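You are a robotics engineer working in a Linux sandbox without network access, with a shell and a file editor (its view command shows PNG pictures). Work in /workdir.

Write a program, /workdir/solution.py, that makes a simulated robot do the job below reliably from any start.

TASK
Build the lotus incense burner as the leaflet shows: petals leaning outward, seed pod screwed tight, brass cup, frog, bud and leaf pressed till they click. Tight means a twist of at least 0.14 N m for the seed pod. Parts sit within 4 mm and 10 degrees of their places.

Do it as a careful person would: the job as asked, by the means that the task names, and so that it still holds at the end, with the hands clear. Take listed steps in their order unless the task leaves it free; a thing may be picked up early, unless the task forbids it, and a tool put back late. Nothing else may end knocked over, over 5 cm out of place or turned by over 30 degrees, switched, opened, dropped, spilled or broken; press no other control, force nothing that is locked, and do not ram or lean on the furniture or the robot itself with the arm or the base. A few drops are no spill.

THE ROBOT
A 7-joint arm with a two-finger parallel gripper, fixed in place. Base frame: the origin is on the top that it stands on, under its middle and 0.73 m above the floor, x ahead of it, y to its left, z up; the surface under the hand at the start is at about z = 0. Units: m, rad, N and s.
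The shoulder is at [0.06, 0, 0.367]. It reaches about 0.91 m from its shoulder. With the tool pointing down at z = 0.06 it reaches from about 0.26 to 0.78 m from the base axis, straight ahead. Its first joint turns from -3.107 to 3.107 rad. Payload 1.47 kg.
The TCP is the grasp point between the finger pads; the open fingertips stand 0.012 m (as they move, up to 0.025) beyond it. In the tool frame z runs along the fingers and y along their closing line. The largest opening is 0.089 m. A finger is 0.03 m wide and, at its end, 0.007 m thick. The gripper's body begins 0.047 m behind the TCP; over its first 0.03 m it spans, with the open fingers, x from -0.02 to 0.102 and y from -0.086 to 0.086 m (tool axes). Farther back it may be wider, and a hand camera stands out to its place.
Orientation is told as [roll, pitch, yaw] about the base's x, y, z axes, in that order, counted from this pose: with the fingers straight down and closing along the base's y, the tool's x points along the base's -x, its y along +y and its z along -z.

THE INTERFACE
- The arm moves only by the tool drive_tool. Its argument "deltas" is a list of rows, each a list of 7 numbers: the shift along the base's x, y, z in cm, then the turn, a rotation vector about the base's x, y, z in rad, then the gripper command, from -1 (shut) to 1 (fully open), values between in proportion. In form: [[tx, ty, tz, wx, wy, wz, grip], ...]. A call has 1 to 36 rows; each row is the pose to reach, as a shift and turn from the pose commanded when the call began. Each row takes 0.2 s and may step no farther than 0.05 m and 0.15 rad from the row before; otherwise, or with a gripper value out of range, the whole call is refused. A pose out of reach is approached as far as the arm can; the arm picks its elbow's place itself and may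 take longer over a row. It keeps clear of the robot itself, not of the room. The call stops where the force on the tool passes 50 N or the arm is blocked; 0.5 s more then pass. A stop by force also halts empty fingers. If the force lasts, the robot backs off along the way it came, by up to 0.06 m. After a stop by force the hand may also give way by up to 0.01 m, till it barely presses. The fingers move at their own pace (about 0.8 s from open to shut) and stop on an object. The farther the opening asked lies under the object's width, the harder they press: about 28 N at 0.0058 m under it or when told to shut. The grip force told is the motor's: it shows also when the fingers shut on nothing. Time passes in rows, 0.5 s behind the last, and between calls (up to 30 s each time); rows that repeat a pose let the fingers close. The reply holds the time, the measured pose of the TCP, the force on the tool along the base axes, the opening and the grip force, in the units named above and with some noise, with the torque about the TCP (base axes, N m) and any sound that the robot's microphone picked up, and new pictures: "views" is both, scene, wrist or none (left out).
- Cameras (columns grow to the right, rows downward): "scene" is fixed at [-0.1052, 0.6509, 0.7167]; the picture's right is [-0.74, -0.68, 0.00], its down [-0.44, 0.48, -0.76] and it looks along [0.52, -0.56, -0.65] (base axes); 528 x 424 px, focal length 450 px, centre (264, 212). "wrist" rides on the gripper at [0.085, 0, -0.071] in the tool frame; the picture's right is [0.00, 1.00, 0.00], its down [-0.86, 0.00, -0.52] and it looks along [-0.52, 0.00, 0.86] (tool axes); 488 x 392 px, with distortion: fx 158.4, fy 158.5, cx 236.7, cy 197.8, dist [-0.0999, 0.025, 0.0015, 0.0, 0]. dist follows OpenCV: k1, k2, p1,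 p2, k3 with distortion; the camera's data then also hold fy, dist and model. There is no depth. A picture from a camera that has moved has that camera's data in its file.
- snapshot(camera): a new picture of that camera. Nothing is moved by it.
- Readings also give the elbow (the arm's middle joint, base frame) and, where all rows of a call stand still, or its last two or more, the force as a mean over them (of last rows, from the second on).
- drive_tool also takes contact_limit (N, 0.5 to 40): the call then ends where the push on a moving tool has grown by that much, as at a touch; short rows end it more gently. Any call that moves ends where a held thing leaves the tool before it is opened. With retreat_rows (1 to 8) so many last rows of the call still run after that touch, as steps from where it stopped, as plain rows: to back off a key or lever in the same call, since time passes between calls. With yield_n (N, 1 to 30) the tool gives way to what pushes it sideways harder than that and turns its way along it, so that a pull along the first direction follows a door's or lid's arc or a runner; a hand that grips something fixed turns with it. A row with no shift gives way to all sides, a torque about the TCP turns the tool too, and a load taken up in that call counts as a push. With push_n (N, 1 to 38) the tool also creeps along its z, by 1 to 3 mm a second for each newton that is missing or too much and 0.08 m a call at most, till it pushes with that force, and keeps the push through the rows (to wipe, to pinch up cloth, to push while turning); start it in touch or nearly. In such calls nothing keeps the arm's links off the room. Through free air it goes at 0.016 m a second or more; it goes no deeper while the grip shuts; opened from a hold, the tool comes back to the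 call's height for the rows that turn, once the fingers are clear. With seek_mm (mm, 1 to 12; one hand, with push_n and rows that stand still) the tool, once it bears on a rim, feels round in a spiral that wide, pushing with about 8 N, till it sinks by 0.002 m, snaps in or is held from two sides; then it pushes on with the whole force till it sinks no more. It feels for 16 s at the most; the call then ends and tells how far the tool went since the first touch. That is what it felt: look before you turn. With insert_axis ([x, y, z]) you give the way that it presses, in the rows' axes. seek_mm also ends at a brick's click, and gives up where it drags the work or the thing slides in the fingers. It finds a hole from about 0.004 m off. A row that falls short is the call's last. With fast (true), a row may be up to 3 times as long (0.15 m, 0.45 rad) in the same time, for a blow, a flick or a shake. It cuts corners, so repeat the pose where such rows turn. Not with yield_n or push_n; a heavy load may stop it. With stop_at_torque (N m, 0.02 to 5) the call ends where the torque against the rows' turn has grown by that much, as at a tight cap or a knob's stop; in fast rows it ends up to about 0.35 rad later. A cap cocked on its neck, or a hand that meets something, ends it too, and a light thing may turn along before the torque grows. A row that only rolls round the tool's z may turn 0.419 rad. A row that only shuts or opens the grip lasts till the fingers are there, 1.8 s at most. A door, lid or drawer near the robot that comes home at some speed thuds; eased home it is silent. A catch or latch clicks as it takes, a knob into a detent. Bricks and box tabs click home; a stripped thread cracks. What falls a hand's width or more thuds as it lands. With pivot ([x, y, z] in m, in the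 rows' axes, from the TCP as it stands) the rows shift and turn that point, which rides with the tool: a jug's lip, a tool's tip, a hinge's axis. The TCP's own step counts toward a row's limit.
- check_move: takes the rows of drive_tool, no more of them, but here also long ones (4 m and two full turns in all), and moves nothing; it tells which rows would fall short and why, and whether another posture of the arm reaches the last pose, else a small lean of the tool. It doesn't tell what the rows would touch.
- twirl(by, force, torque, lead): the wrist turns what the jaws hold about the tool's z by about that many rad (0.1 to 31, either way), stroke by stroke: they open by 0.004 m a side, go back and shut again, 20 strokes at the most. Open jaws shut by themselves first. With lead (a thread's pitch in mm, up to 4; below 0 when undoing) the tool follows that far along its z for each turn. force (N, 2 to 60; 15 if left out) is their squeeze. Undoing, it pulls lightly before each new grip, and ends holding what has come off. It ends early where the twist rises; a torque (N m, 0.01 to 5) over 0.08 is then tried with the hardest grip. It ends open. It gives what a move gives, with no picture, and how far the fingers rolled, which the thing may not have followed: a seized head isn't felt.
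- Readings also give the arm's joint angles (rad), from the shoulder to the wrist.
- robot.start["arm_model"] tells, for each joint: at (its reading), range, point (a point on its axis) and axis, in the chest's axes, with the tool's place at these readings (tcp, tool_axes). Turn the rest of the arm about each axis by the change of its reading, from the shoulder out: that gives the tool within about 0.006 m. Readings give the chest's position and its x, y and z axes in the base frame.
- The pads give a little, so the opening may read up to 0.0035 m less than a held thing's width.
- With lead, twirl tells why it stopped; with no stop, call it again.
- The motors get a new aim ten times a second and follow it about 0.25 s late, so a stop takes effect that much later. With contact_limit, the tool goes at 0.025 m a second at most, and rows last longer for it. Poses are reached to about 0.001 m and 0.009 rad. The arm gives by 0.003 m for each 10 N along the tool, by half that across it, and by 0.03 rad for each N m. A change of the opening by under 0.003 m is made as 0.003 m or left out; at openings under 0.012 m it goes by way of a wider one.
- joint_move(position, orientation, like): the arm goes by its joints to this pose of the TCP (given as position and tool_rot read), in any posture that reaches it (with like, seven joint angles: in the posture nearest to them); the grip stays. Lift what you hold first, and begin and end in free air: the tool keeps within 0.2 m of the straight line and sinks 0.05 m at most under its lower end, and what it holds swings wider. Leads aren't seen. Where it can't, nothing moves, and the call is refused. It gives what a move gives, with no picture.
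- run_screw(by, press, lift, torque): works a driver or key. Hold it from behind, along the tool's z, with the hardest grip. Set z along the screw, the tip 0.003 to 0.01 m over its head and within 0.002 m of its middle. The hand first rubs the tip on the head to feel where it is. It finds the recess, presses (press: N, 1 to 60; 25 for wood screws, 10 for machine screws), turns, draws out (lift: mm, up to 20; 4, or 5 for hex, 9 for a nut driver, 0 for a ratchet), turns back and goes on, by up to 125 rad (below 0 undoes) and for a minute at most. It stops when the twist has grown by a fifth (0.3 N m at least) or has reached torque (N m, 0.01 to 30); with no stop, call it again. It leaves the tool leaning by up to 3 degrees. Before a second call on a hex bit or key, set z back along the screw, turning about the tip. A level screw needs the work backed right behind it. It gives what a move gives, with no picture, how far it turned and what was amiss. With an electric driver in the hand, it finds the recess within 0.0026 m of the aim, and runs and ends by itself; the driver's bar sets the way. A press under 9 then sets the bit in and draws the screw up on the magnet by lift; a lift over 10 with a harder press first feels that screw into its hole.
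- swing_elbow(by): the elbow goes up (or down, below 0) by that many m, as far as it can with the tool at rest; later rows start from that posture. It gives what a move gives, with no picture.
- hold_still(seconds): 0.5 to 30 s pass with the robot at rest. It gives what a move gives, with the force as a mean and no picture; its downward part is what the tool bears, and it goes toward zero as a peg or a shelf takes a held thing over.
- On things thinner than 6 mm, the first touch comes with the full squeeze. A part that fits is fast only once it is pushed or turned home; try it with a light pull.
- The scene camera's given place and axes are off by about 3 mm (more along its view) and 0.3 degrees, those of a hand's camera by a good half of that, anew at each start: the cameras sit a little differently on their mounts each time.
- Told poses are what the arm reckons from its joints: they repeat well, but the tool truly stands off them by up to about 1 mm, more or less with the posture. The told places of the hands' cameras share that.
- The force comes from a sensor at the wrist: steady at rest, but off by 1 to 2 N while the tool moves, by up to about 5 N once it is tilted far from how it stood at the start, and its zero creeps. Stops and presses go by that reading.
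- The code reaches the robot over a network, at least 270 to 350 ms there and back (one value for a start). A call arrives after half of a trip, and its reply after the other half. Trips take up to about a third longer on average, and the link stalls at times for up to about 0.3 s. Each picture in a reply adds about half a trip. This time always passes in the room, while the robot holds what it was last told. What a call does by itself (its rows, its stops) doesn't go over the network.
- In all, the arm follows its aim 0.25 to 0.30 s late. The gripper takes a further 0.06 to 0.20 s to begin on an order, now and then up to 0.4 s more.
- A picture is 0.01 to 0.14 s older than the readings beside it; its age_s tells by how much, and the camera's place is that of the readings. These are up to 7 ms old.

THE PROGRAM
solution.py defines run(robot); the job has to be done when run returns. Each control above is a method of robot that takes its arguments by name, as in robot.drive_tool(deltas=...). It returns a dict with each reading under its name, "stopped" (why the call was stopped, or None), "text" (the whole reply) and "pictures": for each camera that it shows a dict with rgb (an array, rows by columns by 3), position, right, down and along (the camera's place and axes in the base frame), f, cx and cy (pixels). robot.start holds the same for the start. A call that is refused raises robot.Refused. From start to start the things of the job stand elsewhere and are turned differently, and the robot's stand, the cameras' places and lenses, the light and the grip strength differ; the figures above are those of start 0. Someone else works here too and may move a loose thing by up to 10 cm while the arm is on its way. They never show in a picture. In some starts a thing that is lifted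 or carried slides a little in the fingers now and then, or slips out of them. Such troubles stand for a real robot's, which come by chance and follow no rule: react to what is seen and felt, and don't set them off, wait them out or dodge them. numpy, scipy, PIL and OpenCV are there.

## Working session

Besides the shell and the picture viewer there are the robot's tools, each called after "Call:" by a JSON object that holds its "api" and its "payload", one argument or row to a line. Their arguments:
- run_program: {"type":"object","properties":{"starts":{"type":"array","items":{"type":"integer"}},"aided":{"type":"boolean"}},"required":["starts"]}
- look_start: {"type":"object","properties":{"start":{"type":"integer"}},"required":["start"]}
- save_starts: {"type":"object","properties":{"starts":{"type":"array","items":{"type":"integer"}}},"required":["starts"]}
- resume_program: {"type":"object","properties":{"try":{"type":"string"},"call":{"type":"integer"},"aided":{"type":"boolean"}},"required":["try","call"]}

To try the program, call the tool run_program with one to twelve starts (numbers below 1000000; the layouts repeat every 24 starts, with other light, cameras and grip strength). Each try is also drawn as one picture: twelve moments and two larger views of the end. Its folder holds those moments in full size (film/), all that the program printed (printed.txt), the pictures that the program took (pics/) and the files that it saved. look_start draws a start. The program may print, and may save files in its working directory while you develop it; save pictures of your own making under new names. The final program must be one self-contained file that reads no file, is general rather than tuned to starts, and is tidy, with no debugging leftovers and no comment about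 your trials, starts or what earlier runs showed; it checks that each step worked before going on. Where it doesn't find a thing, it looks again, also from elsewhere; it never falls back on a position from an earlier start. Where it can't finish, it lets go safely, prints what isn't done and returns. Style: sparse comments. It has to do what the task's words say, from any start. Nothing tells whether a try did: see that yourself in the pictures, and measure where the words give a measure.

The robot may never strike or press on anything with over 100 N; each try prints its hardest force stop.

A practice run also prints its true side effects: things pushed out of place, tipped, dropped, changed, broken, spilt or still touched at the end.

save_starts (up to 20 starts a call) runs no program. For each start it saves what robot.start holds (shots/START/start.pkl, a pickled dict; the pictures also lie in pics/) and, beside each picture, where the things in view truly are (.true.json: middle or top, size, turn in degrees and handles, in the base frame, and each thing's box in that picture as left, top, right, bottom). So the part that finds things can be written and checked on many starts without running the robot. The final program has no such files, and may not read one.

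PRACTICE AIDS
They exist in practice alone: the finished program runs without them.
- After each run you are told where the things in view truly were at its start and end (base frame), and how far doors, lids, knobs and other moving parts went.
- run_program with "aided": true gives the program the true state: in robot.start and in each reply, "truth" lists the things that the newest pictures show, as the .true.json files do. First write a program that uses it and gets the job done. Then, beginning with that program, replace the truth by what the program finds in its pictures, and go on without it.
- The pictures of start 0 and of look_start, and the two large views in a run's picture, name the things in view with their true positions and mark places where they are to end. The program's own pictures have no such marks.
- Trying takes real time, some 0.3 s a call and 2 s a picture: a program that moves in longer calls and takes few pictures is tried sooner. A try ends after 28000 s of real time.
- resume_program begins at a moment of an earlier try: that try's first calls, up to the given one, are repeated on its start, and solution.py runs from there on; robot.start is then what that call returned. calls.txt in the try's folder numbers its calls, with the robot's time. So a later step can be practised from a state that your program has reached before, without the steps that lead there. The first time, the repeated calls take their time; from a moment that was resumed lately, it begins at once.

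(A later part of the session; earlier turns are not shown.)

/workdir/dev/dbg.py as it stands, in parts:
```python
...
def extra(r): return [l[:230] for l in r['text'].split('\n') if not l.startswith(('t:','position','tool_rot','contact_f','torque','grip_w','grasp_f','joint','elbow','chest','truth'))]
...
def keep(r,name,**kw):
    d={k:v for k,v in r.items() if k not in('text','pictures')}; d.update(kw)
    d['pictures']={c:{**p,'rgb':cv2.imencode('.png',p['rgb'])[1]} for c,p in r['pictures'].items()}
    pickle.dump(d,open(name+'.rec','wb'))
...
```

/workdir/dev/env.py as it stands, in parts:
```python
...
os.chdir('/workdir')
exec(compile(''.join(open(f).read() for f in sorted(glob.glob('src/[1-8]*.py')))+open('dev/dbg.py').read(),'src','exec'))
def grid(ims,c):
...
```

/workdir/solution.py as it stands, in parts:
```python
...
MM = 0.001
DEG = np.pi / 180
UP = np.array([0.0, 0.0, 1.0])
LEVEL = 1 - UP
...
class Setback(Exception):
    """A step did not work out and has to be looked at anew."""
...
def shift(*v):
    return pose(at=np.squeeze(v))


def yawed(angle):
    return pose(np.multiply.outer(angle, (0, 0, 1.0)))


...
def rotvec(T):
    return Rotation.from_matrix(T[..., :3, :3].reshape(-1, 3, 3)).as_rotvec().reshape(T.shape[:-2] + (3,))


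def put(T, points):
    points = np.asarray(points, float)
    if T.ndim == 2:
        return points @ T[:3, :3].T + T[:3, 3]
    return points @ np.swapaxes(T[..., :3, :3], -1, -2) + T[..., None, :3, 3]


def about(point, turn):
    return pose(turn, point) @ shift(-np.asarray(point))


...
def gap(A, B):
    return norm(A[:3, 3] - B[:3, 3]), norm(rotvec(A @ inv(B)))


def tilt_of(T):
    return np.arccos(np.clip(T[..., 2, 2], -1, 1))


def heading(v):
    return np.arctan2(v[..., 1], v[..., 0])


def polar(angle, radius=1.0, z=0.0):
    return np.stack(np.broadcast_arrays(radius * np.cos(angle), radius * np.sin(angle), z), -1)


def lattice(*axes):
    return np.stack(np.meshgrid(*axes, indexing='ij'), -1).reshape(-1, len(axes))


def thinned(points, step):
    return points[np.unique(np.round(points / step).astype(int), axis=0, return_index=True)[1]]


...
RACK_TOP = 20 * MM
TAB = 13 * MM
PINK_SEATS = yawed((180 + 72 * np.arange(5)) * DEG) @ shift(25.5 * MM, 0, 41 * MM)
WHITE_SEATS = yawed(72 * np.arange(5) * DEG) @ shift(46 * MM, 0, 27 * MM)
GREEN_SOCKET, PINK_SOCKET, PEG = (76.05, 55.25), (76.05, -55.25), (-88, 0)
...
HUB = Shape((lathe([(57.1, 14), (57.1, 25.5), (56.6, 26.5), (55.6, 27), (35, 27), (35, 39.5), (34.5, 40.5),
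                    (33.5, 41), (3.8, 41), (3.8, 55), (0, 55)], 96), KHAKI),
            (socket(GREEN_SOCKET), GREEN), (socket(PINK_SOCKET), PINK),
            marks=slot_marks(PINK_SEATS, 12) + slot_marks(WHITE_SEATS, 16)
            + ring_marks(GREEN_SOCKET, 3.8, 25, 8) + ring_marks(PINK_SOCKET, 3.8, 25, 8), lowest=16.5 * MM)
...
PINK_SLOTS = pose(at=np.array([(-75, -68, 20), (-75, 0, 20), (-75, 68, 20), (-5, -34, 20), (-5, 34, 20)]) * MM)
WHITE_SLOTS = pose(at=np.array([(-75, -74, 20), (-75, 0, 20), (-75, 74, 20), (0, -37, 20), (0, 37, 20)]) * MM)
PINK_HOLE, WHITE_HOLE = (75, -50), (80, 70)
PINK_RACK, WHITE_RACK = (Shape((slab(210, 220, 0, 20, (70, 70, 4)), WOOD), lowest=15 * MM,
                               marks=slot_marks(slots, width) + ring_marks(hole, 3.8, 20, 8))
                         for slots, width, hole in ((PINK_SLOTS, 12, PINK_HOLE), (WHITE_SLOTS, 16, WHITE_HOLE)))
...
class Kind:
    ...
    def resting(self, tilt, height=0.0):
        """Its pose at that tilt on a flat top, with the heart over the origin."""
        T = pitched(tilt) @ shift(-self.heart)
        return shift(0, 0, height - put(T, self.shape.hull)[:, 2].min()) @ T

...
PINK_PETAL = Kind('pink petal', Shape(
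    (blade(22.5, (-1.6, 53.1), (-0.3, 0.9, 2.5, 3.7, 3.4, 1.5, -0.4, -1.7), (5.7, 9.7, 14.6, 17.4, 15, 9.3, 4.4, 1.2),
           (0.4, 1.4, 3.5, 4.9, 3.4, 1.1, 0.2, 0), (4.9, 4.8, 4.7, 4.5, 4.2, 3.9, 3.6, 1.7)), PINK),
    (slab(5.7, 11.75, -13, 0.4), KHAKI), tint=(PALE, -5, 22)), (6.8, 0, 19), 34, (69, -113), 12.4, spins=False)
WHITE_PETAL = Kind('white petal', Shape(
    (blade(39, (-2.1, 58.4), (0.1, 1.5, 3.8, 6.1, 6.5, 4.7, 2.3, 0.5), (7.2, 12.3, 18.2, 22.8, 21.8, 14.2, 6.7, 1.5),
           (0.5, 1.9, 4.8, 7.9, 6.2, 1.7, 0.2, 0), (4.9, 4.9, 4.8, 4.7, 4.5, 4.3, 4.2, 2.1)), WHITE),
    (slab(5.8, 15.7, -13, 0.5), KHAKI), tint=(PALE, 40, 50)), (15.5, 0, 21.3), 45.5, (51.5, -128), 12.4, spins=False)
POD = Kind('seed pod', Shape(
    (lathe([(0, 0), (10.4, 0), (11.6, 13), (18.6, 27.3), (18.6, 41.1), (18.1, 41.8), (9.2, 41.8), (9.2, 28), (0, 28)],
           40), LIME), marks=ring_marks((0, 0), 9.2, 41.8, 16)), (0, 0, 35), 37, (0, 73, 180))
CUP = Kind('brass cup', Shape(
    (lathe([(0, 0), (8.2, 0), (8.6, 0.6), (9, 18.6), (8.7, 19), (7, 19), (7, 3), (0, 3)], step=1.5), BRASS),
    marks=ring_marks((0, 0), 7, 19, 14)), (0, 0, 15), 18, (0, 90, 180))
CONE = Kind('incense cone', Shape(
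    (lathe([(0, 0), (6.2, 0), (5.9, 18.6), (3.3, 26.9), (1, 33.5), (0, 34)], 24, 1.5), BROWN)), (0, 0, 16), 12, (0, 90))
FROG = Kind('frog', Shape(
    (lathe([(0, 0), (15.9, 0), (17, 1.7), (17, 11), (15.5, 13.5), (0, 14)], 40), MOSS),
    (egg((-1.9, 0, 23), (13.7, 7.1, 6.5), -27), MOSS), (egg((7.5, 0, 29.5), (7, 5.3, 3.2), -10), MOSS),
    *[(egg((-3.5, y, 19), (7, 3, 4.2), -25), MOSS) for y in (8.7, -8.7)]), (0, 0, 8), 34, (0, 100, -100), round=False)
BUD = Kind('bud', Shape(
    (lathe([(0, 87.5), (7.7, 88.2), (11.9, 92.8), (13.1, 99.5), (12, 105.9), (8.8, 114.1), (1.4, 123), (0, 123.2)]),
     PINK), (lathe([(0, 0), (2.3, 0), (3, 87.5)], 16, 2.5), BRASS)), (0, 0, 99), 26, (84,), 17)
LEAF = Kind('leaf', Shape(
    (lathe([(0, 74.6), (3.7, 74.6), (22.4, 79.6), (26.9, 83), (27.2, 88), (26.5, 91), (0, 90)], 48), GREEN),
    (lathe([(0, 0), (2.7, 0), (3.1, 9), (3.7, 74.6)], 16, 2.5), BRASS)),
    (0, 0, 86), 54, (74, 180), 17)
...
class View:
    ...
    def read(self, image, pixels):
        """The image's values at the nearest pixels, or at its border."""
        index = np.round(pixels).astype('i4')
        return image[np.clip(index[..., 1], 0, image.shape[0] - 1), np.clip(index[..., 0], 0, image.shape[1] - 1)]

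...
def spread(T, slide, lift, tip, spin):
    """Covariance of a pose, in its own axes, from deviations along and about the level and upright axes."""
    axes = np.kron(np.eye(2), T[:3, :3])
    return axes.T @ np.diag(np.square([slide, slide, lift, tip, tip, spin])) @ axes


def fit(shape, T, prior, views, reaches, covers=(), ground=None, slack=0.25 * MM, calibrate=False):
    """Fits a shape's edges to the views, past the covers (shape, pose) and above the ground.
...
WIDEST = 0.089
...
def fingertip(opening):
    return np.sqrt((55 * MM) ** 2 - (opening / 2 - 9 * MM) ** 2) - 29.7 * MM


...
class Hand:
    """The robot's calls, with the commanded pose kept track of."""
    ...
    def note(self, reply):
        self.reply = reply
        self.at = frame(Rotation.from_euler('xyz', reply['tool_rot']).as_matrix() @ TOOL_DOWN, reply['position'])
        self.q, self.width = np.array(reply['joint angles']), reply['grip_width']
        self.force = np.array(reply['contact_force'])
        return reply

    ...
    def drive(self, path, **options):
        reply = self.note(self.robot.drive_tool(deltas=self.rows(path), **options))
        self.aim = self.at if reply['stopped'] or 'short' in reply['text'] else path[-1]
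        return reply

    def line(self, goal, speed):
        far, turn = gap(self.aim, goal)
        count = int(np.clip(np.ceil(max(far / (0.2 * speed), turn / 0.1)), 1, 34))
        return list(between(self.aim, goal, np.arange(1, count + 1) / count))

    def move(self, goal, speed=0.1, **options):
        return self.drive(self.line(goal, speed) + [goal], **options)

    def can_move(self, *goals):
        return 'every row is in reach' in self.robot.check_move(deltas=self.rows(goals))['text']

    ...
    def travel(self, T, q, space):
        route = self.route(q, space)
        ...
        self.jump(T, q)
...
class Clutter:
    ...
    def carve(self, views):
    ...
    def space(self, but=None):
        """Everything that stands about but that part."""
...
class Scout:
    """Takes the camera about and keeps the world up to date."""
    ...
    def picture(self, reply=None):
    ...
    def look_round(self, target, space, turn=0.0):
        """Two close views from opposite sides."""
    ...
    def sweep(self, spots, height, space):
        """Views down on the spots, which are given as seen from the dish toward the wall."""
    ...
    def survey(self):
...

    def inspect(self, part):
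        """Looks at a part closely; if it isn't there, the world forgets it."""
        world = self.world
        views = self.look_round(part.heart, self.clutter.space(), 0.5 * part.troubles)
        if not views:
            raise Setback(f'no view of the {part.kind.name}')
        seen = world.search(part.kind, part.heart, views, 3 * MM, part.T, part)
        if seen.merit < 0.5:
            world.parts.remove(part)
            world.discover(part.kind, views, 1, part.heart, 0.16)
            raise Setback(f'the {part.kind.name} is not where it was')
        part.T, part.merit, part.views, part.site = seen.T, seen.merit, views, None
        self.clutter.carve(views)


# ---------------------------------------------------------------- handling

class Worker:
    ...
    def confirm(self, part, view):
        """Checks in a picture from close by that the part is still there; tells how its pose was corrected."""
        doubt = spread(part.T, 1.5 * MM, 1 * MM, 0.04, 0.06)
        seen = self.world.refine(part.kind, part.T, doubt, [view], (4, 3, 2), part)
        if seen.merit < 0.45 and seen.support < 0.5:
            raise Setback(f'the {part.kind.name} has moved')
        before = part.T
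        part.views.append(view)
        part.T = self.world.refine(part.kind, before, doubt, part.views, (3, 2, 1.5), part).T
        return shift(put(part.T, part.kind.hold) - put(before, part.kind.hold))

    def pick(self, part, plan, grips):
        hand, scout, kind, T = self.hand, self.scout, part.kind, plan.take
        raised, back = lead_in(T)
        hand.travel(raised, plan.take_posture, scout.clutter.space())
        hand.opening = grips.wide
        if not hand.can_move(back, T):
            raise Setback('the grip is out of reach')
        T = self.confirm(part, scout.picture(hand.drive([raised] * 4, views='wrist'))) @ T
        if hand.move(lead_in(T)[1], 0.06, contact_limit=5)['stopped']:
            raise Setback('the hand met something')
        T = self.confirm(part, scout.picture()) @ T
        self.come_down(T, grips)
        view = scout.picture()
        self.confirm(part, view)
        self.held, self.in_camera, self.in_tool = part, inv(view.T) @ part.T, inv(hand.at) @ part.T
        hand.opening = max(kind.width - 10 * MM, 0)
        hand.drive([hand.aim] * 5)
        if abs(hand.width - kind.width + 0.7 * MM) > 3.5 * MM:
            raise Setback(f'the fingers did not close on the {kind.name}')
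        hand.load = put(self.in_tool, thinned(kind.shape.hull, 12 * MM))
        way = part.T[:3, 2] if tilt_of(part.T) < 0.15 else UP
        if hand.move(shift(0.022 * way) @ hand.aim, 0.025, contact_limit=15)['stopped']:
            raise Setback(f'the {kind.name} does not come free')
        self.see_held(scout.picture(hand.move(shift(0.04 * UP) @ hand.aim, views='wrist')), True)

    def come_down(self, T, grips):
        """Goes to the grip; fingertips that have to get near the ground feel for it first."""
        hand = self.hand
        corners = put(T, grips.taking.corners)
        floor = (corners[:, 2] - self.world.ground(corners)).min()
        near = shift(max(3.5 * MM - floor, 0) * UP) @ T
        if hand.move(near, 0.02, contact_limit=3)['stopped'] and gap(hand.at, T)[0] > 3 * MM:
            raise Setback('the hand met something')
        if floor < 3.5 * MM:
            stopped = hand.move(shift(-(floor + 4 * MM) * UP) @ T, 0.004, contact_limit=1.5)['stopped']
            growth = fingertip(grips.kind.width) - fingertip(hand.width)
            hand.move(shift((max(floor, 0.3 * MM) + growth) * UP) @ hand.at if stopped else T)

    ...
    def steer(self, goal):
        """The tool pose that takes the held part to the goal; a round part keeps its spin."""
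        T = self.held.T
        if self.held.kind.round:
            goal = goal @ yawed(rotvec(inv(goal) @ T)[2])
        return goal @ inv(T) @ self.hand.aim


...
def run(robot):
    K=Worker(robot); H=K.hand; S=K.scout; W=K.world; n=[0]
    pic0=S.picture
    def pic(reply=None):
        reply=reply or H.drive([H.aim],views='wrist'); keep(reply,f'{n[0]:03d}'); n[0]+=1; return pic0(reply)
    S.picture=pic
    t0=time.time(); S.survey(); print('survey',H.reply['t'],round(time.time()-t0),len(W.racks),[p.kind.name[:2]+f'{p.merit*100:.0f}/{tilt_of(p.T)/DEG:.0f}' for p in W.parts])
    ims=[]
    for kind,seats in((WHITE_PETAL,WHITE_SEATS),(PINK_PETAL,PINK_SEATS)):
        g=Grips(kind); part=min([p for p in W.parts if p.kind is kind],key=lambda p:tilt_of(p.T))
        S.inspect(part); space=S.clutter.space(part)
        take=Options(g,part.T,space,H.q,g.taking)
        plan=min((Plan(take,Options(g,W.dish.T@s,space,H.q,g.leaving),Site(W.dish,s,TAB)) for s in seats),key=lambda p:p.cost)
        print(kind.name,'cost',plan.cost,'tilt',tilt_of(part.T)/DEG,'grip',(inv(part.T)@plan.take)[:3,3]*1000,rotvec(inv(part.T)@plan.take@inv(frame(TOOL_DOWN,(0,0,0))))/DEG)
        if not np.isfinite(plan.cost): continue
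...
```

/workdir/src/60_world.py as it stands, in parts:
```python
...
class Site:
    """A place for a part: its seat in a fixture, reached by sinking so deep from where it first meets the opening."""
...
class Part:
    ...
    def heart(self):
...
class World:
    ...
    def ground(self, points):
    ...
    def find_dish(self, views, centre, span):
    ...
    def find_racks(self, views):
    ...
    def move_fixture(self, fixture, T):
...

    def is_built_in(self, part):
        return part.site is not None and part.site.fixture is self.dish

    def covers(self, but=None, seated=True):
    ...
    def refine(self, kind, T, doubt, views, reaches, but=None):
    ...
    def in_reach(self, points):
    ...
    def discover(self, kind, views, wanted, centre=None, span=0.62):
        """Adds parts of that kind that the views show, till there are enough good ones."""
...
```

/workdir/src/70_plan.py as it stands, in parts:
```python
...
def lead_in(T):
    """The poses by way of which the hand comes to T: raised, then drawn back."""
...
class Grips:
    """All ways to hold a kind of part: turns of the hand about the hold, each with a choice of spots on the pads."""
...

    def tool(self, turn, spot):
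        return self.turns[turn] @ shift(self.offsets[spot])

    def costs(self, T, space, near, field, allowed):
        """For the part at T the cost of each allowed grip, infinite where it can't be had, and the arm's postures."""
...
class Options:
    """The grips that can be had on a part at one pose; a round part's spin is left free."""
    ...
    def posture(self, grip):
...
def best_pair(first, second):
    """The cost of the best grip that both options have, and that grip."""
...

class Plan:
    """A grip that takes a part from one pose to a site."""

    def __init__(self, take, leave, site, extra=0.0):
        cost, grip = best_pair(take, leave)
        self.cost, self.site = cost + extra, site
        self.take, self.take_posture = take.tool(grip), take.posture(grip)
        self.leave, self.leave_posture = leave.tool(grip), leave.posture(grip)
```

```bash
cd /workdir; python - <<'E'
s=open('src/80_skills.py').read()
a=s.index("# ---------------------------------------------------------------- handling")
open('src/75_scout.py','w').write(s[:a])
s=open('src/70_plan.py').read()
a=s.index("class Plan:")
s=s[:a]+'''class Plan:
    """A grip that takes a part from where it is to a site."""

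    def __init__(self, take, leave, site, extra=0.0):
        cost, grip = best_pair(take, leave)
        self.cost, self.site, self.grips = cost + extra, site, take.grips
        self.take, self.take_posture = take.tool(grip), take.posture(grip)
        self.leave, self.leave_posture = leave.tool(grip), leave.posture(grip)


class Planner:
    """Finds the next move of a part toward the dish: straight there, into a rack for a new grip, or to a free spot."""

    def __init__(self, clutter, grips, part, near):
        self.world, self.space, self.grips, self.part, self.near = clutter.world, clutter.space(part), grips, part, near
        self.kind = part.kind

    def taking(self, T, allowed=True):
        return Options(self.grips, T, self.space, self.near, self.grips.taking, allowed)

    def leaving(self, T, allowed=True):
        return Options(self.grips, T, self.space, self.near, self.grips.leaving, allowed)

    def is_free(self, T, margin):
        points = put(T, thinned(self.kind.shape.points, 5 * MM))
        points = points[points[:, 2] > self.world.ground(points) + margin + 6 * MM]
        return not len(points) or self.space.others.query(points)[0].min() > margin + 5 * MM

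    def holders(self):
        """The free slots or holes of the racks that take the part."""
        seats = {(PINK_PETAL, PINK_RACK): PINK_SLOTS, (WHITE_PETAL, WHITE_RACK): WHITE_SLOTS}
        sites = [Site(rack, seat @ yawed(turn), TAB) for rack in self.world.racks
                 for seat in seats.get((self.kind, rack.shape), []) for turn in (0, np.pi)]
        sites += [Site(rack, shift(np.multiply((*hole, 3), MM)), 17 * MM) for rack in self.world.racks
                  for shape, hole in ((PINK_RACK, PINK_HOLE), (WHITE_RACK, WHITE_HOLE))
                  if rack.shape is shape and self.kind in (BUD, LEAF)]
        others = [put(p.T, p.kind.shape.points) for p in self.world.parts if p is not self.part]
        return [site for site in sites if self.is_free(site.T, 2 * MM)
                and all(norm((points - site.T[:3, 3]) * LEVEL, axis=1).min() > 0.011 for points in others)]

    def spots(self, count):
        """Roomy flat places between the things of the job."""
        world, foot = self.world, self.space.chain.foot
        corners = np.vstack([put(f.T, f.shape.hull) for f in [world.dish, *world.racks]] + [p.heart for p in world.parts])
        side = np.arange(-0.5, 0.5, 0.015)
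        places = lattice(side, side, [0]) + world.dish.T[:3, 3] * LEVEL
        planes = ConvexHull(corners[:, :2]).equations
        places = places[(places[:, :2] @ planes[:, :2].T + planes[:, 2]).max(1) < -0.02]
        places[:, 2] = world.ground(places)
        ring = places[:, None] + polar(np.arange(12) * np.pi / 6, self.kind.shape.size + 0.012)
        places = places[(world.ground(ring) == places[:, 2:]).all(1) & world.in_reach(places)
                        & (norm(places - world.dish.T[:3, 3], axis=1) > 0.14)]
        things = np.vstack([self.space.rough, self.space.fine[self.space.fine[:, 2] > RACK_TOP + MM],
                            *[put(p.T, p.kind.shape.hull) for p in world.parts if p is not self.part]])
        room = cKDTree(things[things[:, 2] < 0.12] * LEVEL).query(places * LEVEL)[0]
        merit = np.minimum(room, 0.1) - 0.3 * np.abs(norm(places - foot, axis=1) - 0.42)
        chosen = []
        for i in np.argsort(-merit):
            if room[i] > self.kind.shape.size + 0.01 and all(norm(places[i] - other) > 0.07 for other in chosen):
                chosen.append(places[i])
        return chosen[:count]

    def plan(self, sites, upright):
        """The best next move, given the greatest lean of the hand at the sites."""
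        take = self.taking(self.part.T)
        if not take.open.any():
            return None
        allowed = self.grips.within(upright)
        ends = [self.leaving(site.T, allowed) for site in sites]
        urgency = [1.3 * min(end.costs.min(), 5) for end in ends]
        ending = np.any([end.open for end in ends], 0)

        def direct(take):
            return min((Plan(take, end, site, -bonus) for end, site, bonus in zip(ends, sites, urgency)),
                       key=lambda plan: plan.cost)

        best = direct(take)
        if best.cost < 2:
            return best
        stands = []
        for site in self.holders():
            onward = direct(self.taking(site.T, ending)).cost + 1.5
            if np.isfinite(onward):
                stands.append((site, self.leaving(site.T), onward))

        def any_way(take):
            return min([direct(take)] + [Plan(take, stand, site, onward) for site, stand, onward in stands],
                       key=lambda plan: plan.cost)

        best = any_way(take)
        if best.cost > 7:
            best = min([best, *self.restings(take, lambda T: any_way(self.taking(T)).cost + 2)], key=lambda plan: plan.cost)
        return best if np.isfinite(best.cost) else None

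    def restings(self, take, onward):
        """Plans that set the part down elsewhere; a petal may also be left to tip over onto its back."""
        kind, found = self.kind, []
        tilts = (kind.lies[0], 40 * DEG, 20 * DEG, 8 * DEG) if not kind.spins else sorted({kind.lies[0], kind.lies[-1]})
        for spot in self.spots(4):
            for turn in np.arange(0, 360, 40) * DEG:
                at = shift(spot) @ yawed(turn)
                for tilt in tilts:
                    T = at @ kind.resting(tilt, 1.5 * MM)
                    plan = Plan(take, self.leaving(T, take.open), Site(None, T, 0), 0.0 if tilt == tilts[0] else 1.0)
                    if np.isfinite(plan.cost):
                        plan.cost += onward(at @ kind.resting(tilt if kind.spins else tilts[0]))
                        found.append(plan)
                        break
            if any(plan.cost < 9 for plan in found):
                break
        return found


'''
s=s.replace('''    def tool(self, turn, spot):''','''    def within(self, lean):
        """The grips that lean no more than that; with no lean at all, also the pads' middle is needed."""
        allowed = (np.abs(self.lean) <= lean + 1e-6)[:, None] & ((self.offsets[:, 0] == 0) | (lean > 0))
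        return allowed[:len(allowed) // self.spins] if self.kind.round else allowed

    def tool(self, turn, spot):''')
open('src/70_plan.py','w').write(s)
E
cat > src/80_skills.py <<'E'
# ---------------------------------------------------------------- handling

class Worker:
    def __init__(self, robot):
        self.robot, self.hand = robot, Hand(robot)
        self.scout = Scout(self.hand)
        self.world = self.scout.world
        self.held = self.in_tool = self.in_camera = self.home = None

    def confirm(self, part, view):
        """Checks in a picture from close by that the part is still there; tells how far its hold has shifted."""
        doubt = spread(part.T, 1.5 * MM, 1 * MM, 0.04, 0.06)
        seen = self.world.refine(part.kind, part.T, doubt, [view], (4, 3, 2), part)
        if seen.merit < 0.45 and seen.support < 0.5:
            raise Setback(f'the {part.kind.name} has moved')
        before = part.T
        part.views.append(view)
        part.T = self.world.refine(part.kind, before, doubt, part.views, (3, 2, 1.5), part).T
        return shift(put(part.T, part.kind.hold) - put(before, part.kind.hold))

    def go(self, goal, speed, limit=5.0, **options):
        """A move on which nothing is to be touched."""
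        reply = self.hand.move(goal, speed, contact_limit=limit, **options)
        self.check_grip()
        if gap(self.hand.at, goal)[0] > 3 * MM:
            raise Setback('the hand met something' if reply['stopped'] else 'the arm fell short')
        return reply

    def check_grip(self):
        if self.held and self.hand.width < max(self.held.kind.width - 7 * MM, 4 * MM):
            raise Setback(f'the {self.held.kind.name} slipped out')

    def pick(self, part, plan):
        hand, scout, kind, T = self.hand, self.scout, part.kind, plan.take
        raised, back = lead_in(T)
        hand.travel(raised, plan.take_posture, scout.clutter.space())
        hand.opening = plan.grips.wide
        if not hand.can_move(back, T):
            raise Setback('the grip is out of reach')
        T = self.confirm(part, scout.picture(hand.drive([raised] * 4, views='wrist'))) @ T
        T = self.confirm(part, scout.picture(self.go(lead_in(T)[1], 0.025, views='wrist'))) @ T
        self.come_down(T, plan.grips)
        view = scout.picture()
        self.confirm(part, view)
        self.held, self.in_camera, self.in_tool = part, inv(view.T) @ part.T, inv(hand.at) @ part.T
        self.home = self.world.site_of(part), hand.at, hand.q
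        hand.opening = max(kind.width - 12 * MM, 0)
        hand.drive([hand.aim] * 5)
        if abs(hand.width - kind.width + 0.7 * MM) > 3 * MM:
            self.let_go()
            raise Setback(f'the fingers did not close on the {kind.name}')
        hand.load = put(self.in_tool, thinned(kind.shape.hull, 12 * MM))
        self.go(shift(0.022 * (part.T[:3, 2] if tilt_of(part.T) < 0.15 else UP)) @ hand.aim, 0.025, 15)
        self.see_held(scout.picture(hand.move(shift(0.04 * UP) @ hand.aim, views='wrist')), True)

    def come_down(self, T, grips):
        """Goes to the grip; fingertips that have to get near the ground feel for it first."""
        hand = self.hand
        corners = put(T, grips.taking.corners)
        floor = (corners[:, 2] - self.world.ground(corners)).min()
        self.go(shift(max(3.5 * MM - floor, 0) * UP) @ T, 0.02, 3)
        if floor < 2.5 * MM:
            stopped = hand.move(shift(-(floor + 4 * MM) * UP) @ T, 0.004, contact_limit=1.5)['stopped']
            growth = (fingertip(grips.kind.width) - fingertip(hand.width)) * -T[2, 2]
            hand.move(shift((max(floor, 0.2 * MM) + growth) * UP) @ hand.at if stopped else T)

    def see_held(self, view, fresh=False):
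        """Measures the held part, which may have slid or swung between the pads."""
        self.check_grip()
        part, world, hand = self.held, self.world, self.hand

        def measure(T, sizes, reaches):
            axes = np.kron(np.eye(2), T[:3, :3].T @ hand.at[:3, :3])
            axes[:3] += np.cross(part.kind.hold, np.eye(3)).T @ axes[3:]
            return world.refine(part.kind, T, axes @ np.diag(np.square(sizes)) @ axes.T, [view], reaches, part)

        T, loose = view.T @ self.in_camera, (1 * MM, 1.5 * MM, 1 * MM, 0.05, 0.06, 0.05)
        if fresh:
            seen = measure(T, loose, (5, 3, 2, 1.5))
        else:
            seen = measure(T, (0.5 * MM, 0.3 * MM, 0.5 * MM, 0.01, 0.02, 0.01), (3, 2, 1.5))
        if seen.support < (0.45 if fresh else 0.85 * part.support):
            hold, axes = put(T, part.kind.hold), hand.at[:3, :3]
            slides = lattice((0, -5 * MM, 5 * MM), [0], (0, -4 * MM, 4 * MM, 8 * MM)) @ axes.T
            tries = [measure(shift(slide) @ about(hold, swing * axes[:, 1]) @ T, np.multiply(loose, 2), (6, 4, 3, 2))
                     for slide in slides for swing in (0, -0.3, 0.3)]
            seen = max([seen, *tries], key=lambda other: other.support + 0.1 * (other is seen))
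        part.T, part.support = seen.T, seen.support
        self.in_camera, self.in_tool = inv(view.T) @ seen.T, inv(hand.at) @ seen.T

    def see_fixture(self, fixture, view, wide=False):
        doubt = spread(fixture.T, (4 if wide else 1) * MM, 1 * MM, 0.002, 0.03 if wide else 0.006)
        T, _, support = fit(fixture.edges, fixture.T, doubt, [view], (5, 3, 2, 1.5) if wide else (2, 1.5),
                            self.world.covers(), slack=0.02 * MM)
        if support > 0.35:
            self.world.move_fixture(fixture, T)
        return support > 0.35

    def observe(self, site, reply=None, wide=False):
        """Measures held part and fixture in one picture; tells how high the part is over its seat."""
        view = self.scout.picture(reply)
        self.see_held(view)
        if site.fixture and not self.see_fixture(site.fixture, view, wide) and wide:
            self.scout.find_again(site.fixture)
            raise Setback('the dish or rack is not where it was')
        return put(inv(site.T), self.held.T[:3, 3])[2]

    def steer(self, goal):
        """The tool pose that takes the held part to the goal; a round part keeps its spin."""
        T = self.held.T
        if self.held.kind.round:
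            goal = goal @ yawed(rotvec(inv(goal) @ T)[2])
        return goal @ inv(T) @ self.hand.aim

    def bring(self, site, tool, posture):
        """Carries the held part to just over the site."""
        hand = self.hand
        hand.travel(shift(0.08 * UP) @ tool, posture, self.scout.clutter.space(self.held))
        self.observe(site, wide=True)
        if not hand.can_move(self.steer(site.T)):
            raise Setback('the place is out of reach')
        for height, speed in ((0.022, 0.025), (0.004, 0.02))[:2 if site.fixture else 1]:
            self.observe(site, self.go(self.steer(shift((site.depth + height) * UP) @ site.T), speed, views='wrist'))

    def enter(self, site):
        """Lowers the held part into the opening, trying round about where it meets the rim."""
        hand, axis = self.hand, site.T[:3, 2]
        for attempt in range(12):
            aside = polar(2.4 * attempt, 0.6 * MM * np.sqrt(max(attempt - 1, 0)))
            over = self.steer(shift(aside + (site.depth + 2.5 * MM) * axis) @ site.T)
            hand.move(over, 0.02)
            reply = hand.move(shift(-(site.depth + 3.5 * MM) * axis) @ over, 0.005, contact_limit=3, views='wrist')
            height = self.observe(site, reply)
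            if height < site.depth - 3 * MM:
                return height
            self.observe(site, hand.move(shift(4 * MM * axis) @ hand.at, 0.02, views='wrist'))
        raise Setback(f'the {self.held.kind.name} does not go in')

    def sink(self, site, height):
        """Eases the held part down to its seat."""
        hand = self.hand
        for limit in (4, 5, 6, 8):
            if height < 1.5 * MM:
                return
            hand.move(self.steer(shift(height * UP) @ site.T), 0.01)
            height = self.observe(site, hand.move(shift(-(height + 2 * MM) * UP) @ hand.aim, 0.005,
                                                  contact_limit=limit, views='wrist'))
        if height > 3 * MM:
            raise Setback(f'the {self.held.kind.name} does not go down')

    def press(self, site, height):
        """Pushes the held part home till it clicks."""
        hand = self.hand
        for force in (15, 25, 33, 39):
            start = hand.aim
            reply = hand.move(shift(-(height + 0.4 * MM * force) * UP) @ start, 0.005, contact_limit=force, views='wrist')
            clicked = clicks(reply)
            height = self.observe(site, reply)
            if clicked:
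                return
        raise Setback(f'the {self.held.kind.name} did not click')

    def screw(self, site, height):
        hand = self.hand
        for _ in range(4):
            reply = hand.note(self.robot.twirl(by=12, force=20, torque=TWIST, lead=3))
            hand.aim, hand.opening = hand.at, hand.width
            if 'torque asked for' in reply['text']:
                return
        raise Setback('the seed pod does not come tight')

    def let_go(self, spare=4 * MM):
        hand = self.hand
        hand.grip(min(max(hand.opening, hand.width + spare), WIDEST))
        self.held, hand.load = None, np.zeros((0, 3))
        hand.move(hand.aim @ shift(0, 0, -0.03), 0.025)
        hand.move(shift(0.04 * UP) @ hand.aim @ shift(0, 0, -0.03))

    def place(self, site, tool, posture, finish):
        hand, part = self.hand, self.held
        self.bring(site, tool, posture)
        if site.fixture:
            finish(self, site, self.enter(site))
            part.site, part.T = site, site.T
        else:
            goal = self.steer(site.T)
            hand.move(shift(6 * MM * UP) @ goal, 0.02, contact_limit=3)
            hand.move(shift(-3 * MM * UP) @ goal, 0.005, contact_limit=2)
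            part.T = hand.at @ self.in_tool
        self.let_go(4.5 * MM if site.fixture is self.world.dish else 8 * MM)


def clicks(reply):
    return any(line.startswith('heard') and ('snap' in line or 'click' in line) for line in reply['text'].split('\n'))


E
cat > src/90_run.py <<'E'
# ---------------------------------------------------------------- the job

TWIST = 0.19
# Kind, seats in the dish, depth of the fit, greatest lean of the hand in degrees, and what makes it fast.
STEPS = ((POD, [shift(0, 0, 41 * MM)], 14 * MM, 0, Worker.screw),
         (CUP, [shift(0, 0, 75 * MM)], 8 * MM, 25, Worker.press),
         (PINK_PETAL, PINK_SEATS, TAB, 70, Worker.sink),
         (WHITE_PETAL, WHITE_SEATS, TAB, 70, Worker.sink),
         (FROG, [shift(np.multiply((*PEG, 10.5), MM)) @ yawed(np.pi)], 9.5 * MM, 33, Worker.press),
         (BUD, [shift(np.multiply((*PINK_SOCKET, 12), MM))], 13 * MM, 33, Worker.press),
         (LEAF, [shift(np.multiply((*GREEN_SOCKET, 12), MM))], 13 * MM, 33, Worker.press),
         (CONE, [shift(0, 0, 80 * MM)], 14 * MM, 33, Worker.sink))


class Job(Worker):
    def loose(self, kind):
        return [part for part in self.world.parts if part.kind is kind and not self.world.is_built_in(part)]

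    def advance(self, grips, sites, lean, finish):
        """Takes one part one move on toward the dish."""
        world, scout, kind = self.world, self.scout, grips.kind
        if not self.loose(kind):
            scout.search_for(kind)
        part = min(self.loose(kind), key=lambda part: (part.troubles, tilt_of(part.T) > 0.2, -part.heart[2]))
        part.troubles += 1
        scout.inspect(part)
        plan = Planner(scout.clutter, grips, part, self.hand.q).plan(sites, lean * DEG)
        if plan is None:
            raise Setback(f'no grip on the {kind.name}')
        self.pick(part, plan)
        final = plan.site.fixture is world.dish
        self.place(plan.site, plan.leave, plan.leave_posture, finish if final else Worker.sink)
        part.troubles -= 1 if plan.site.fixture else 0.5
        if final:
            sites.remove(plan.site)

    def recover(self):
        """Puts a part that is still held back where it was taken, and gets the hand clear."""
        hand, part = self.hand, self.held
        hand.aim = hand.at
        if part is None:
            hand.move(shift(0.03 * UP) @ hand.aim @ shift(0, 0, -0.03), 0.04)
            return
        hand.move(shift(0.06 * UP) @ hand.aim, 0.03)
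        try:
            self.check_grip()
            self.place(*self.home, Worker.sink)
        except Setback:
            self.world.parts.remove(part)
            self.let_go(0.02)

    def build(self):
        self.scout.survey()
        for kind, seats, depth, lean, finish in STEPS:
            grips, sites, setbacks = Grips(kind), [Site(self.world.dish, seat, depth) for seat in seats], 0
            while sites:
                try:
                    self.advance(grips, sites, lean, finish)
                except Setback as setback:
                    print(f'{kind.name}: {setback}')
                    self.recover()
                    setbacks += 1
                    if setbacks > 3 + len(seats):
                        raise Setback(f'the {kind.name} and the steps after it')


def run(robot):
    try:
        Job(robot).build()
    except Setback as setback:
        print(f'Not done: {setback}.')
E
python - <<'E'
s=open('src/60_world.py').read()
s=s.replace('''    def is_built_in(self, part):''','''    def site_of(self, part):
        """The place where the part stands or lies."""
        lowest = put(part.T, part.kind.shape.hull)[:, 2].min()
        for rack in self.racks:
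            local = put(inv(rack.T), part.T[:3, 3])
            if tilt_of(part.T) < 0.2 and lowest < RACK_TOP - 6 * MM and np.abs(local[:2]).max() < 0.1:
                return Site(rack, inv(rack.T) @ part.T, RACK_TOP - lowest)
        return Site(None, part.T, 0)

    def is_built_in(self, part):''')
open('src/60_world.py','w').write(s)
s=open('src/75_scout.py').read()
s=s.replace('''    def inspect(self, part):''','''    def search_for(self, kind):
        """Looks all over the top for a missing part, from other places each time."""
        world = self.world
        for _ in range(3):
            spots = lattice((-0.2, 0.14), (-0.5, -0.28, 0, 0.28, 0.5)) + world.random.uniform(-0.07, 0.07, (10, 2))
            views = self.sweep(spots, world.random.uniform(0.3, 0.38), self.clutter.space())
            if world.discover(kind, views, 1):
                self.clutter.carve(views)
                return
        raise Setback(f'the {kind.name} is nowhere to be seen')

    def find_again(self, fixture):
        world = self.world
        views = self.look_round(fixture.T[:3, 3] + 0.08 * UP, self.clutter.space())
        if fixture is world.dish:
            T = world.find_dish(views, fixture.T[:3, 3], 0.2)
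        else:
            T = next((rack.T for rack in world.find_racks(views) if rack.shape is fixture.shape), None)
        if T is not None:
            world.move_fixture(fixture, T)

    def inspect(self, part):''')
open('src/75_scout.py','w').write(s)
E
cat > dev/trace.py <<'E'
def _trace():
    import traceback
    n=[0]; LOG=open('log.txt','w')
    def log(*a): print(*a,file=LOG,flush=True)
    globals()['log']=log
    def wrap(cls,name,after=None,before=None):
        f=getattr(cls,name)
        def g(self,*a,**k):
            if before: before(self,*a,**k)
            try: r=f(self,*a,**k)
            except Setback as e: log('  !',name,e); raise
            if after: after(self,r,*a,**k)
            return r
        setattr(cls,name,g)
    pic0=Scout.picture
    def pic(self,reply=None):
        reply=reply or self.hand.drive([self.hand.aim],views='wrist'); v=pic0(self,reply); v.n=n[0]; W=self.world
        keep(reply,f'{n[0]:03d}',light=self.lens.light,corr=self.lens.correction); n[0]+=1; self.last=v; return v
    Scout.picture=pic
    def state(S,tag):
        W=S.world; pickle.dump(dict(light=S.lens.light,corr=S.lens.correction,dish=W.dish.T,racks=[(r.shape is PINK_RACK,r.T) for r in W.racks],leaflet=W.leaflet,wall=W.wall,q=S.hand.q,
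            parts=[(p.kind.name,p.T,W.is_built_in(p) and p.site.seat) for p in W.parts],clutter=S.clutter.points.astype('f2')),open(f'{tag}.state','wb'))
    def desc(T): return f'{(T[:3,3]*1000).round().astype(int).tolist()} t{tilt_of(T)/DEG:.0f} y{heading(T[:3,0])/DEG:.0f}'
    wrap(Scout,'survey',lambda S,r:(keep(S.hand.robot.start,'start'),state(S,'survey'),log('survey',S.hand.reply['t'],len(S.world.racks),' '.join(p.kind.name[:2]+f'{p.merit*100:.0f}/{tilt_of(p.T)/DEG:.0f}' for p in S.world.parts))))
    wrap(Scout,'inspect',lambda S,r,p:(state(S,f'{n[0]:03d}'),log(f'#{n[0]} t{S.hand.reply["t"]:.0f} {p.kind.name} {desc(p.T)} m{p.merit:.2f} views {len(p.views)}')))
    def planned(P,r,*a):
        if r is None: log('  no plan'); return
        G=inv(P.part.T)@r.take; L=inv(r.site.T)@r.leave
        log(f'  plan {r.cost:.1f} to','dish' if r.site.fixture is P.world.dish else 'rack' if r.site.fixture else 'spot',desc(r.site.T),f'lean take {180-tilt_of(r.take)/DEG:.0f} leave {180-tilt_of(r.leave)/DEG:.0f} pad',(put(inv(G),P.kind.hold)*1000).round(),'cam','out' if G[0,0]>0 else 'in',f'{time.time()-P.t0:.0f}s')
    wrap(Planner,'plan',planned,lambda P,*a:setattr(P,'t0',time.time()))
    wrap(Worker,'confirm',lambda K,r,p,v:log(f'  confirm #{v.n}',(r[:3,3]*1000).round(1)) if norm(r[:3,3])>.0007 else 0)
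    wrap(Worker,'pick',lambda K,r,p,pl:log(f'  held #{n[0]-1} w{K.hand.width*1000:.1f} s{p.support:.2f}',(put(K.in_tool,p.kind.hold)*1000).round(1),(rotvec(K.in_tool@inv(inv(pl.take)@K.home[0].T))/DEG).round()))
    def observed(K,r,site,*a,**k):
        p=K.held; R=inv(site.T)@p.T; low=(0,0,0) if p.kind.spins else (0,0,-TAB)
        log(f'   #{n[0]-1} h{r*1000:.1f}',(put(R,low)[:2]*1000).round(1),(rotvec(R)/DEG).round(1)[:2 if p.kind.round else 3],f's{p.support:.2f} f{K.fs:.2f} F',K.hand.force.round().astype(int),'STOP' if K.hand.reply['stopped'] else '')
    wrap(Worker,'observe',observed)
    fit0=fit
    def fit1(shape,*a,**k):
        r=fit0(shape,*a,**k)
        if shape in(HUB,PINK_RACK,WHITE_RACK): Worker.fs=r[2]
        return r
    globals()['fit']=fit1; Worker.fs=0
    def noted(H,r,reply):
        x=[l[:150] for l in extra(reply) if not l.startswith(('stopped in row','picture','wrist','scene','pics','age'))]
        if x and H.__dict__.get('aim') is not None: log('    ',x)
    wrap(Hand,'note',noted)
    for nm in('place','advance','recover'): wrap(Job,nm)
    b0=Job.build
    def build(J):
        try: b0(J)
        except Setback: raise
        except Exception: log(traceback.format_exc()); print(traceback.format_exc()[-400:])
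        finally: log('end',J.hand.reply['t'])
    Job.build=build
_trace()
E
cat > dev/build.sh <<'E'
#!/bin/bash
# no arg: final program; "t": traced program; other args: traced + tails
cd /workdir
if [ -z "$1" ]; then cat src/*.py > solution.py; else shift; cat src/*.py dev/dbg.py dev/trace.py "$@" > solution.py; fi
python -m py_compile solution.py && rm -rf __pycache__
E
sed -i "s/src\/\[1-8\]\*.py/src\/*.py/" dev/env.py; dev/build.sh t
```

```text
(no output)
```

Call:
{"api": "run_program", "payload": {
  "starts": [30,31]
}}

```text
start 30: the program ran to its end; ended at 193 s after 89 calls; force stops 0; side effects: none; picture: runs/017_start30/film.png
truly, at the start (base frame, m): lotus leaf dish middle [0.294, -0.191, 0.028], turned -139.0 degrees; small pink petal middle [0.106, -0.265, 0.039], turned -45.0 degrees; small pink petal middle [-0.132, -0.22, 0.005], turned -62.0 degrees; small pink petal middle [0.281, -0.573, 0.005], turned -76.0 degrees; small pink petal middle [0.011, -0.525, 0.005], turned -168.0 degrees; small pink petal middle [0.17, -0.484, 0.005], turned 172.0 degrees; large white petal middle [0.521, 0.078, 0.037], turned -44.0 degrees; large white petal middle [0.235, 0.122, 0.006], turned -162.0 degrees; large white petal middle [0.418, -0.029, 0.037], turned -44.0 degrees; large white petal middle [0.397, 0.2, 0.006], turned 100.0 degrees; large white petal middle [0.498, -0.054, 0.037], turned -44.0 degrees; incense cone middle [-0.08, -0.315, 0.017], turned -174.0 degrees; seed pod middle [0.199, -0.371, 0.041], turned 45.0 degrees; brass incense cup middle [-0.092, -0.422, 0.01], turned -13.0 degrees; lotus bud middle [0.118, -0.45, 0.066], turned -135.0 degrees; lotus leaf middle [0.604, -0.092, 0.015], turned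 173.0 degrees
truly, at the end (base frame, m): 
seed pod: the seed pod slipped out
seed pod: no grip on the seed pod
seed pod: no grip on the seed pod
seed pod: no grip on the seed pod
seed pod: no grip on the seed pod
Not done: the seed pod and the steps after it.

start 31: the program ran to its end; ended at 913 s after 414 calls; force stops 0; side effects: none; picture: runs/017_start31/film.png
truly, at the start (base frame, m): lotus leaf dish middle [0.287, 0.198, 0.028], turned -90.0 degrees; small pink petal middle [0.361, -0.289, 0.005], turned -138.0 degrees; small pink petal middle [0.312, -0.211, 0.005], turned -162.0 degrees; small pink petal middle [0.531, -0.211, 0.005], turned 8.0 degrees; small pink petal middle [0.235, -0.215, 0.004], turned 167.0 degrees; small pink petal middle [0.442, -0.036, 0.005], turned -97.0 degrees; large white petal middle [0.106, 0.508, 0.006], turned 102.0 degrees; large white petal middle [0.259, 0.449, 0.037], turned -1.0 degrees; large white petal middle [0.1, 0.39, 0.006], turned 51.0 degrees; large white petal middle [0.541, 0.53, 0.006], turned 31.0 degrees; large white petal middle [0.333, 0.411, 0.037], turned -1.0 degrees; incense cone middle [0.453, -0.13, 0.017], turned -156.0 degrees; seed pod middle [0.356, -0.017, 0.041], turned 84.0 degrees; brass incense cup middle [0.439, 0.296, 0.01], turned 78.0 degrees; lotus bud middle [0.345, -0.13, 0.066], turned -96.0 degrees; lotus leaf middle [0.396, 0.517, 0.05], turned -91.0 degrees
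truly, at the end (base frame, m): lotus leaf dish middle [0.284, 0.196, 0.028], turned -96.0 degrees; small pink petal middle [0.361, -0.289, 0.005], turned -138.0 degrees; small pink petal middle [0.312, -0.211, 0.005], turned -162.0 degrees; small pink petal middle [0.534, -0.211, 0.005], turned 8.0 degrees; small pink petal middle [0.235, -0.215, 0.004], turned 167.0 degrees; small pink petal middle [0.244, -0.033, 0.025], turned 175.0 degrees; large white petal middle [0.106, 0.508, 0.006], turned 102.0 degrees; large white petal middle [0.259, 0.449, 0.037], turned -1.0 degrees; large white petal middle [0.1, 0.39, 0.006], turned 51.0 degrees; large white petal middle [0.541, 0.53, 0.006], turned 31.0 degrees; large white petal middle [0.333, 0.411, 0.037], turned -1.0 degrees; seed pod middle [0.284, 0.196, 0.062], turned -37.0 degrees; brass incense cup middle [0.284, 0.196, 0.086], turned 98.0 degrees; lotus bud middle [0.344, -0.133, 0.065], turned -97.0 degrees; lotus leaf middle [0.396, 0.517, 0.05], turned -91.0 degrees; burner frog middle [0.394, 0.392, 0.036], turned -91.0 degrees
pink petal: the pink petal does not go in
pink petal: no grip on the pink petal
pink petal: the pink petal does not go in
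pink petal: no free way for the arm
pink petal: no grip on the pink petal
pink petal: no grip on the pink petal
pink petal: no free way for the arm
pink petal: the pink petal does not go in
pink petal: no grip on the pink petal
Not done: the pink petal and the steps after it.
```

```bash
cd /workdir; cut -c1-170 runs/017_start30/log.txt | head -24; echo; cut -c1-170 runs/017_start31/log.txt | head -44; grep -n "^#\|plan\|!\|held" runs/017_start31/log.txt | tail -n +9 | grep -v "advance\|place" | cut -c1-150
```

```text
     ['mean force: [0.06, 0.38, 0.23]']
     ['mean force: [0.07, 0.29, 0.28]']
     ['mean force: [-0.01, 0.09, 0.16]']
     ['mean force: [0.17, 0.11, 0.13]']
     ['mean force: [0.07, -0.05, 0.18]']
     ['mean force: [0.14, -0.33, 0.08]']
     ['mean force: [-0.11, 0.25, 0.25]']
     ['mean force: [0.27, 0.12, 0.06]']
     ['mean force: [0.17, 0.29, 0.11]']
     ['mean force: [0.17, -0.22, -0.17]']
     ['mean force: [-0.08, 0.14, 0.14]']
     ['mean force: [-0.13, -0.04, 0.1]']
     ['mean force: [0.1, 0.97, 0.64]']
     ['mean force: [0.35, -0.17, -0.11]']
survey 55.4 2 se92/1 bu72/3 le73/74 fr77/1 pi90/70 pi87/69 pi91/70 pi84/68 pi67/2 wh93/51 wh89/51 wh92/1 wh91/0 wh89/1 br72/179 br64/102 in81/1
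     ['mean force: [0.24, 0.81, 0.51]']
     ['mean force: [0.29, -0.17, 0.04]']
#16 t79 seed pod [198, -370, 20] t0 y-75 m0.91 views 2
  plan 0.1 to dish [293, -191, 41] t0 y-49 lean take 0 leave 0 pad [-0. -0. 13.] cam out 1s
     ['mean force: [0.3, -0.05, 0.13]']
     ['mean force: [0.1, -0.16, 0.24]']
     ['mean force: [0.21, -0.47, 0.58]']
  ! pick the seed pod slipped out
  ! advance the seed pod slipped out

     ['mean force: [-0.44, -0.13, 0.12]']
     ['mean force: [-0.34, 0.01, 0.14]']
     ['mean force: [-0.13, -0.04, 0.06]']
     ['mean force: [-0.13, -0.09, 0.16]']
     ['mean force: [-0.09, 0.09, -0.04]']
     ['mean force: [-0.45, -0.1, -0.17]']
     ['mean force: [-0.17, 0.18, 0.2]']
     ['mean force: [-0.2, 0.09, -0.01]']
     ['mean force: [-0.16, 0.05, 0.26]']
     ['mean force: [-0.15, 0.33, 0.32]']
     ['mean force: [0.3, 0.2, 0.25]']
     ['mean force: [0.2, -0.06, -0.19]']
     ['mean force: [-0.36, 0.12, 0.17]']
survey 57.2 2 se88/1 bu61/2 le82/0 fr71/1 pi90/69 pi85/70 pi87/70 pi89/70 pi80/114 wh88/51 wh89/51 wh89/1 wh91/51 wh53/129 br67/0 in76/0
     ['mean force: [-0.04, 0.22, 0.14]']
     ['mean force: [-0.41, 0.16, 0.22]']
#15 t85 seed pod [355, -18, 21] t1 y68 m0.88 views 2
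  plan 0.7 to dish [286, 198, 41] t0 y0 lean take 1 leave 0 pad [ 0. -0. 13.] cam out 1s
     ['mean force: [0.06, 0.09, 0.16]']
     ['mean force: [-0.09, -0.1, -0.11]']
     ['mean force: [-0.06, -0.15, 0.17]']
  held #18 w37.2 s0.82 [-0.5 -0.2 14.5] [-1.  2. -0.]
     ['mean force: [0.35, 0.18, -0.7]']
   #19 h78.0 [0.1 1.5] [ 0.6 -2.3] s0.72 f0.92 F [ 0  0 -1] 
   #20 h36.6 [ 0.  -0.4] [-0.8 -0. ] s0.75 f0.94 F [0 0 0] 
   #21 h17.6 [-0.2 -0.3] [-0.2  0.1] s0.71 f0.92 F [0 0 0] 
   #22 h3.7 [0.8 0.2] [-0.9 -0.8] s0.68 f0.94 F [ 0  1 -3] STOP
     ['mean force: [0.42, -0.37, -0.04]', 'fingers rolled: 12.008', 'strokes: 5']
     ['mean force: [-0.08, 0.01, 0.21]', 'fingers rolled: 9.791', 'strokes: 6', 'stopped: the twist at the wrist rose to the torque asked for']
     ['mean force: [-0.01, -0.02, 0.22]']
     ['mean force: [0.13, 0.17, 0.23]']
     ['mean force: [-0.57, 0.47, 0.24]']
#25 t229 brass cup [438, 296, 0] t0 y-32 m0.67 views 2
  plan 0.5 to dish [286, 198, 75] t0 y1 lean take 0 leave 0 pad [-0.  0. 22.] cam in 1s
     ['mean force: [0.09, 0.01, 0.22]']
     ['mean force: [0.18, 0.1, 0.22]']
     ['mean force: [0.23, 0.19, 0.39]']
  held #28 w18.1 s0.68 [-1.  -0.  22.7] [-0.  0.  0.]
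     ['mean force: [0.28, 0.22, 0.04]']
   #29 h79.2 [ 2.3 -0.5] [-1.2 -0. ] s0.70 f0.90 F [0 0 0] 
   #30 h30.3 [-0.4 -0.3] [ 0.2 -0.1] s0.68 f0.91 F [0 0 0] 
   #31 h12.4 [0.  0.3] [ 0.  -0.1] s0.75 f0.92 F [0 0 0] 
   #32 h6.3 [-0.3  0.4] [-0.   0.5] s0.67 f0.93 F [0 0 0] STOP
   #33 h10.9 [-0.2  0.3] [-0.5  0.3] s0.73 f0.90 F [0 0 0] 
68:  held #53 w34.4 s0.84 [-7.  -0.4 21.9] [2. 2. 1.]
80:#63 t388 pink petal [272, -36, 21] t2 y173 m0.62 views 2
81:  plan 0.6 to dish [259, 199, 41] t0 y174 lean take 22 leave 24 pad [11.  0. 14.] cam in 1s
85:  held #66 w34.0 s0.82 [12.3  0.  13.3] [ 0. -4. -0.]
148:#123 t572 pink petal [331, -205, 7] t70 y-164 m0.88 views 2
149:  no plan
153:#125 t584 pink petal [509, -214, 7] t69 y7 m0.87 views 2
154:  plan 4.6 to rack [273, -36, 20] t0 y175 lean take 9 leave 60 pad [-0. -0. 20.] cam out 4s
158:  held #128 w33.2 s0.87 [-0.  -0.3 20.3] [-1. -0.  0.]
195:#160 t721 pink petal [375, -276, 7] t69 y-139 m0.89 views 2
196:  plan 5.0 to rack [273, -36, 20] t0 y175 lean take 9 leave 60 pad [-0. -0. 20.] cam out 4s
197:  ! pick no free way for the arm
201:#162 t735 pink petal [253, -219, 3] t113 y168 m0.80 views 2
202:  no plan
206:#164 t746 pink petal [331, -205, 7] t69 y-163 m0.88 views 2
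207:  no plan
211:#166 t759 pink petal [375, -276, 7] t69 y-139 m0.88 views 2
212:  plan 5.0 to rack [273, -36, 20] t0 y175 lean take 9 leave 60 pad [ 0. -0. 20.] cam out 4s
213:  ! pick no free way for the arm
217:#168 t776 pink petal [511, -214, 6] t68 y8 m0.86 views 2
218:  plan 4.5 to rack [273, -36, 20] t0 y175 lean take 8 leave 60 pad [ 0.  0. 20.] cam out 4s
222:  held #171 w33.2 s0.86 [ 0.  -0.3 20.2] [ 0. -1. -0.]
259:#203 t909 pink petal [253, -220, 3] t113 y168 m0.80 views 2
260:  no plan
```

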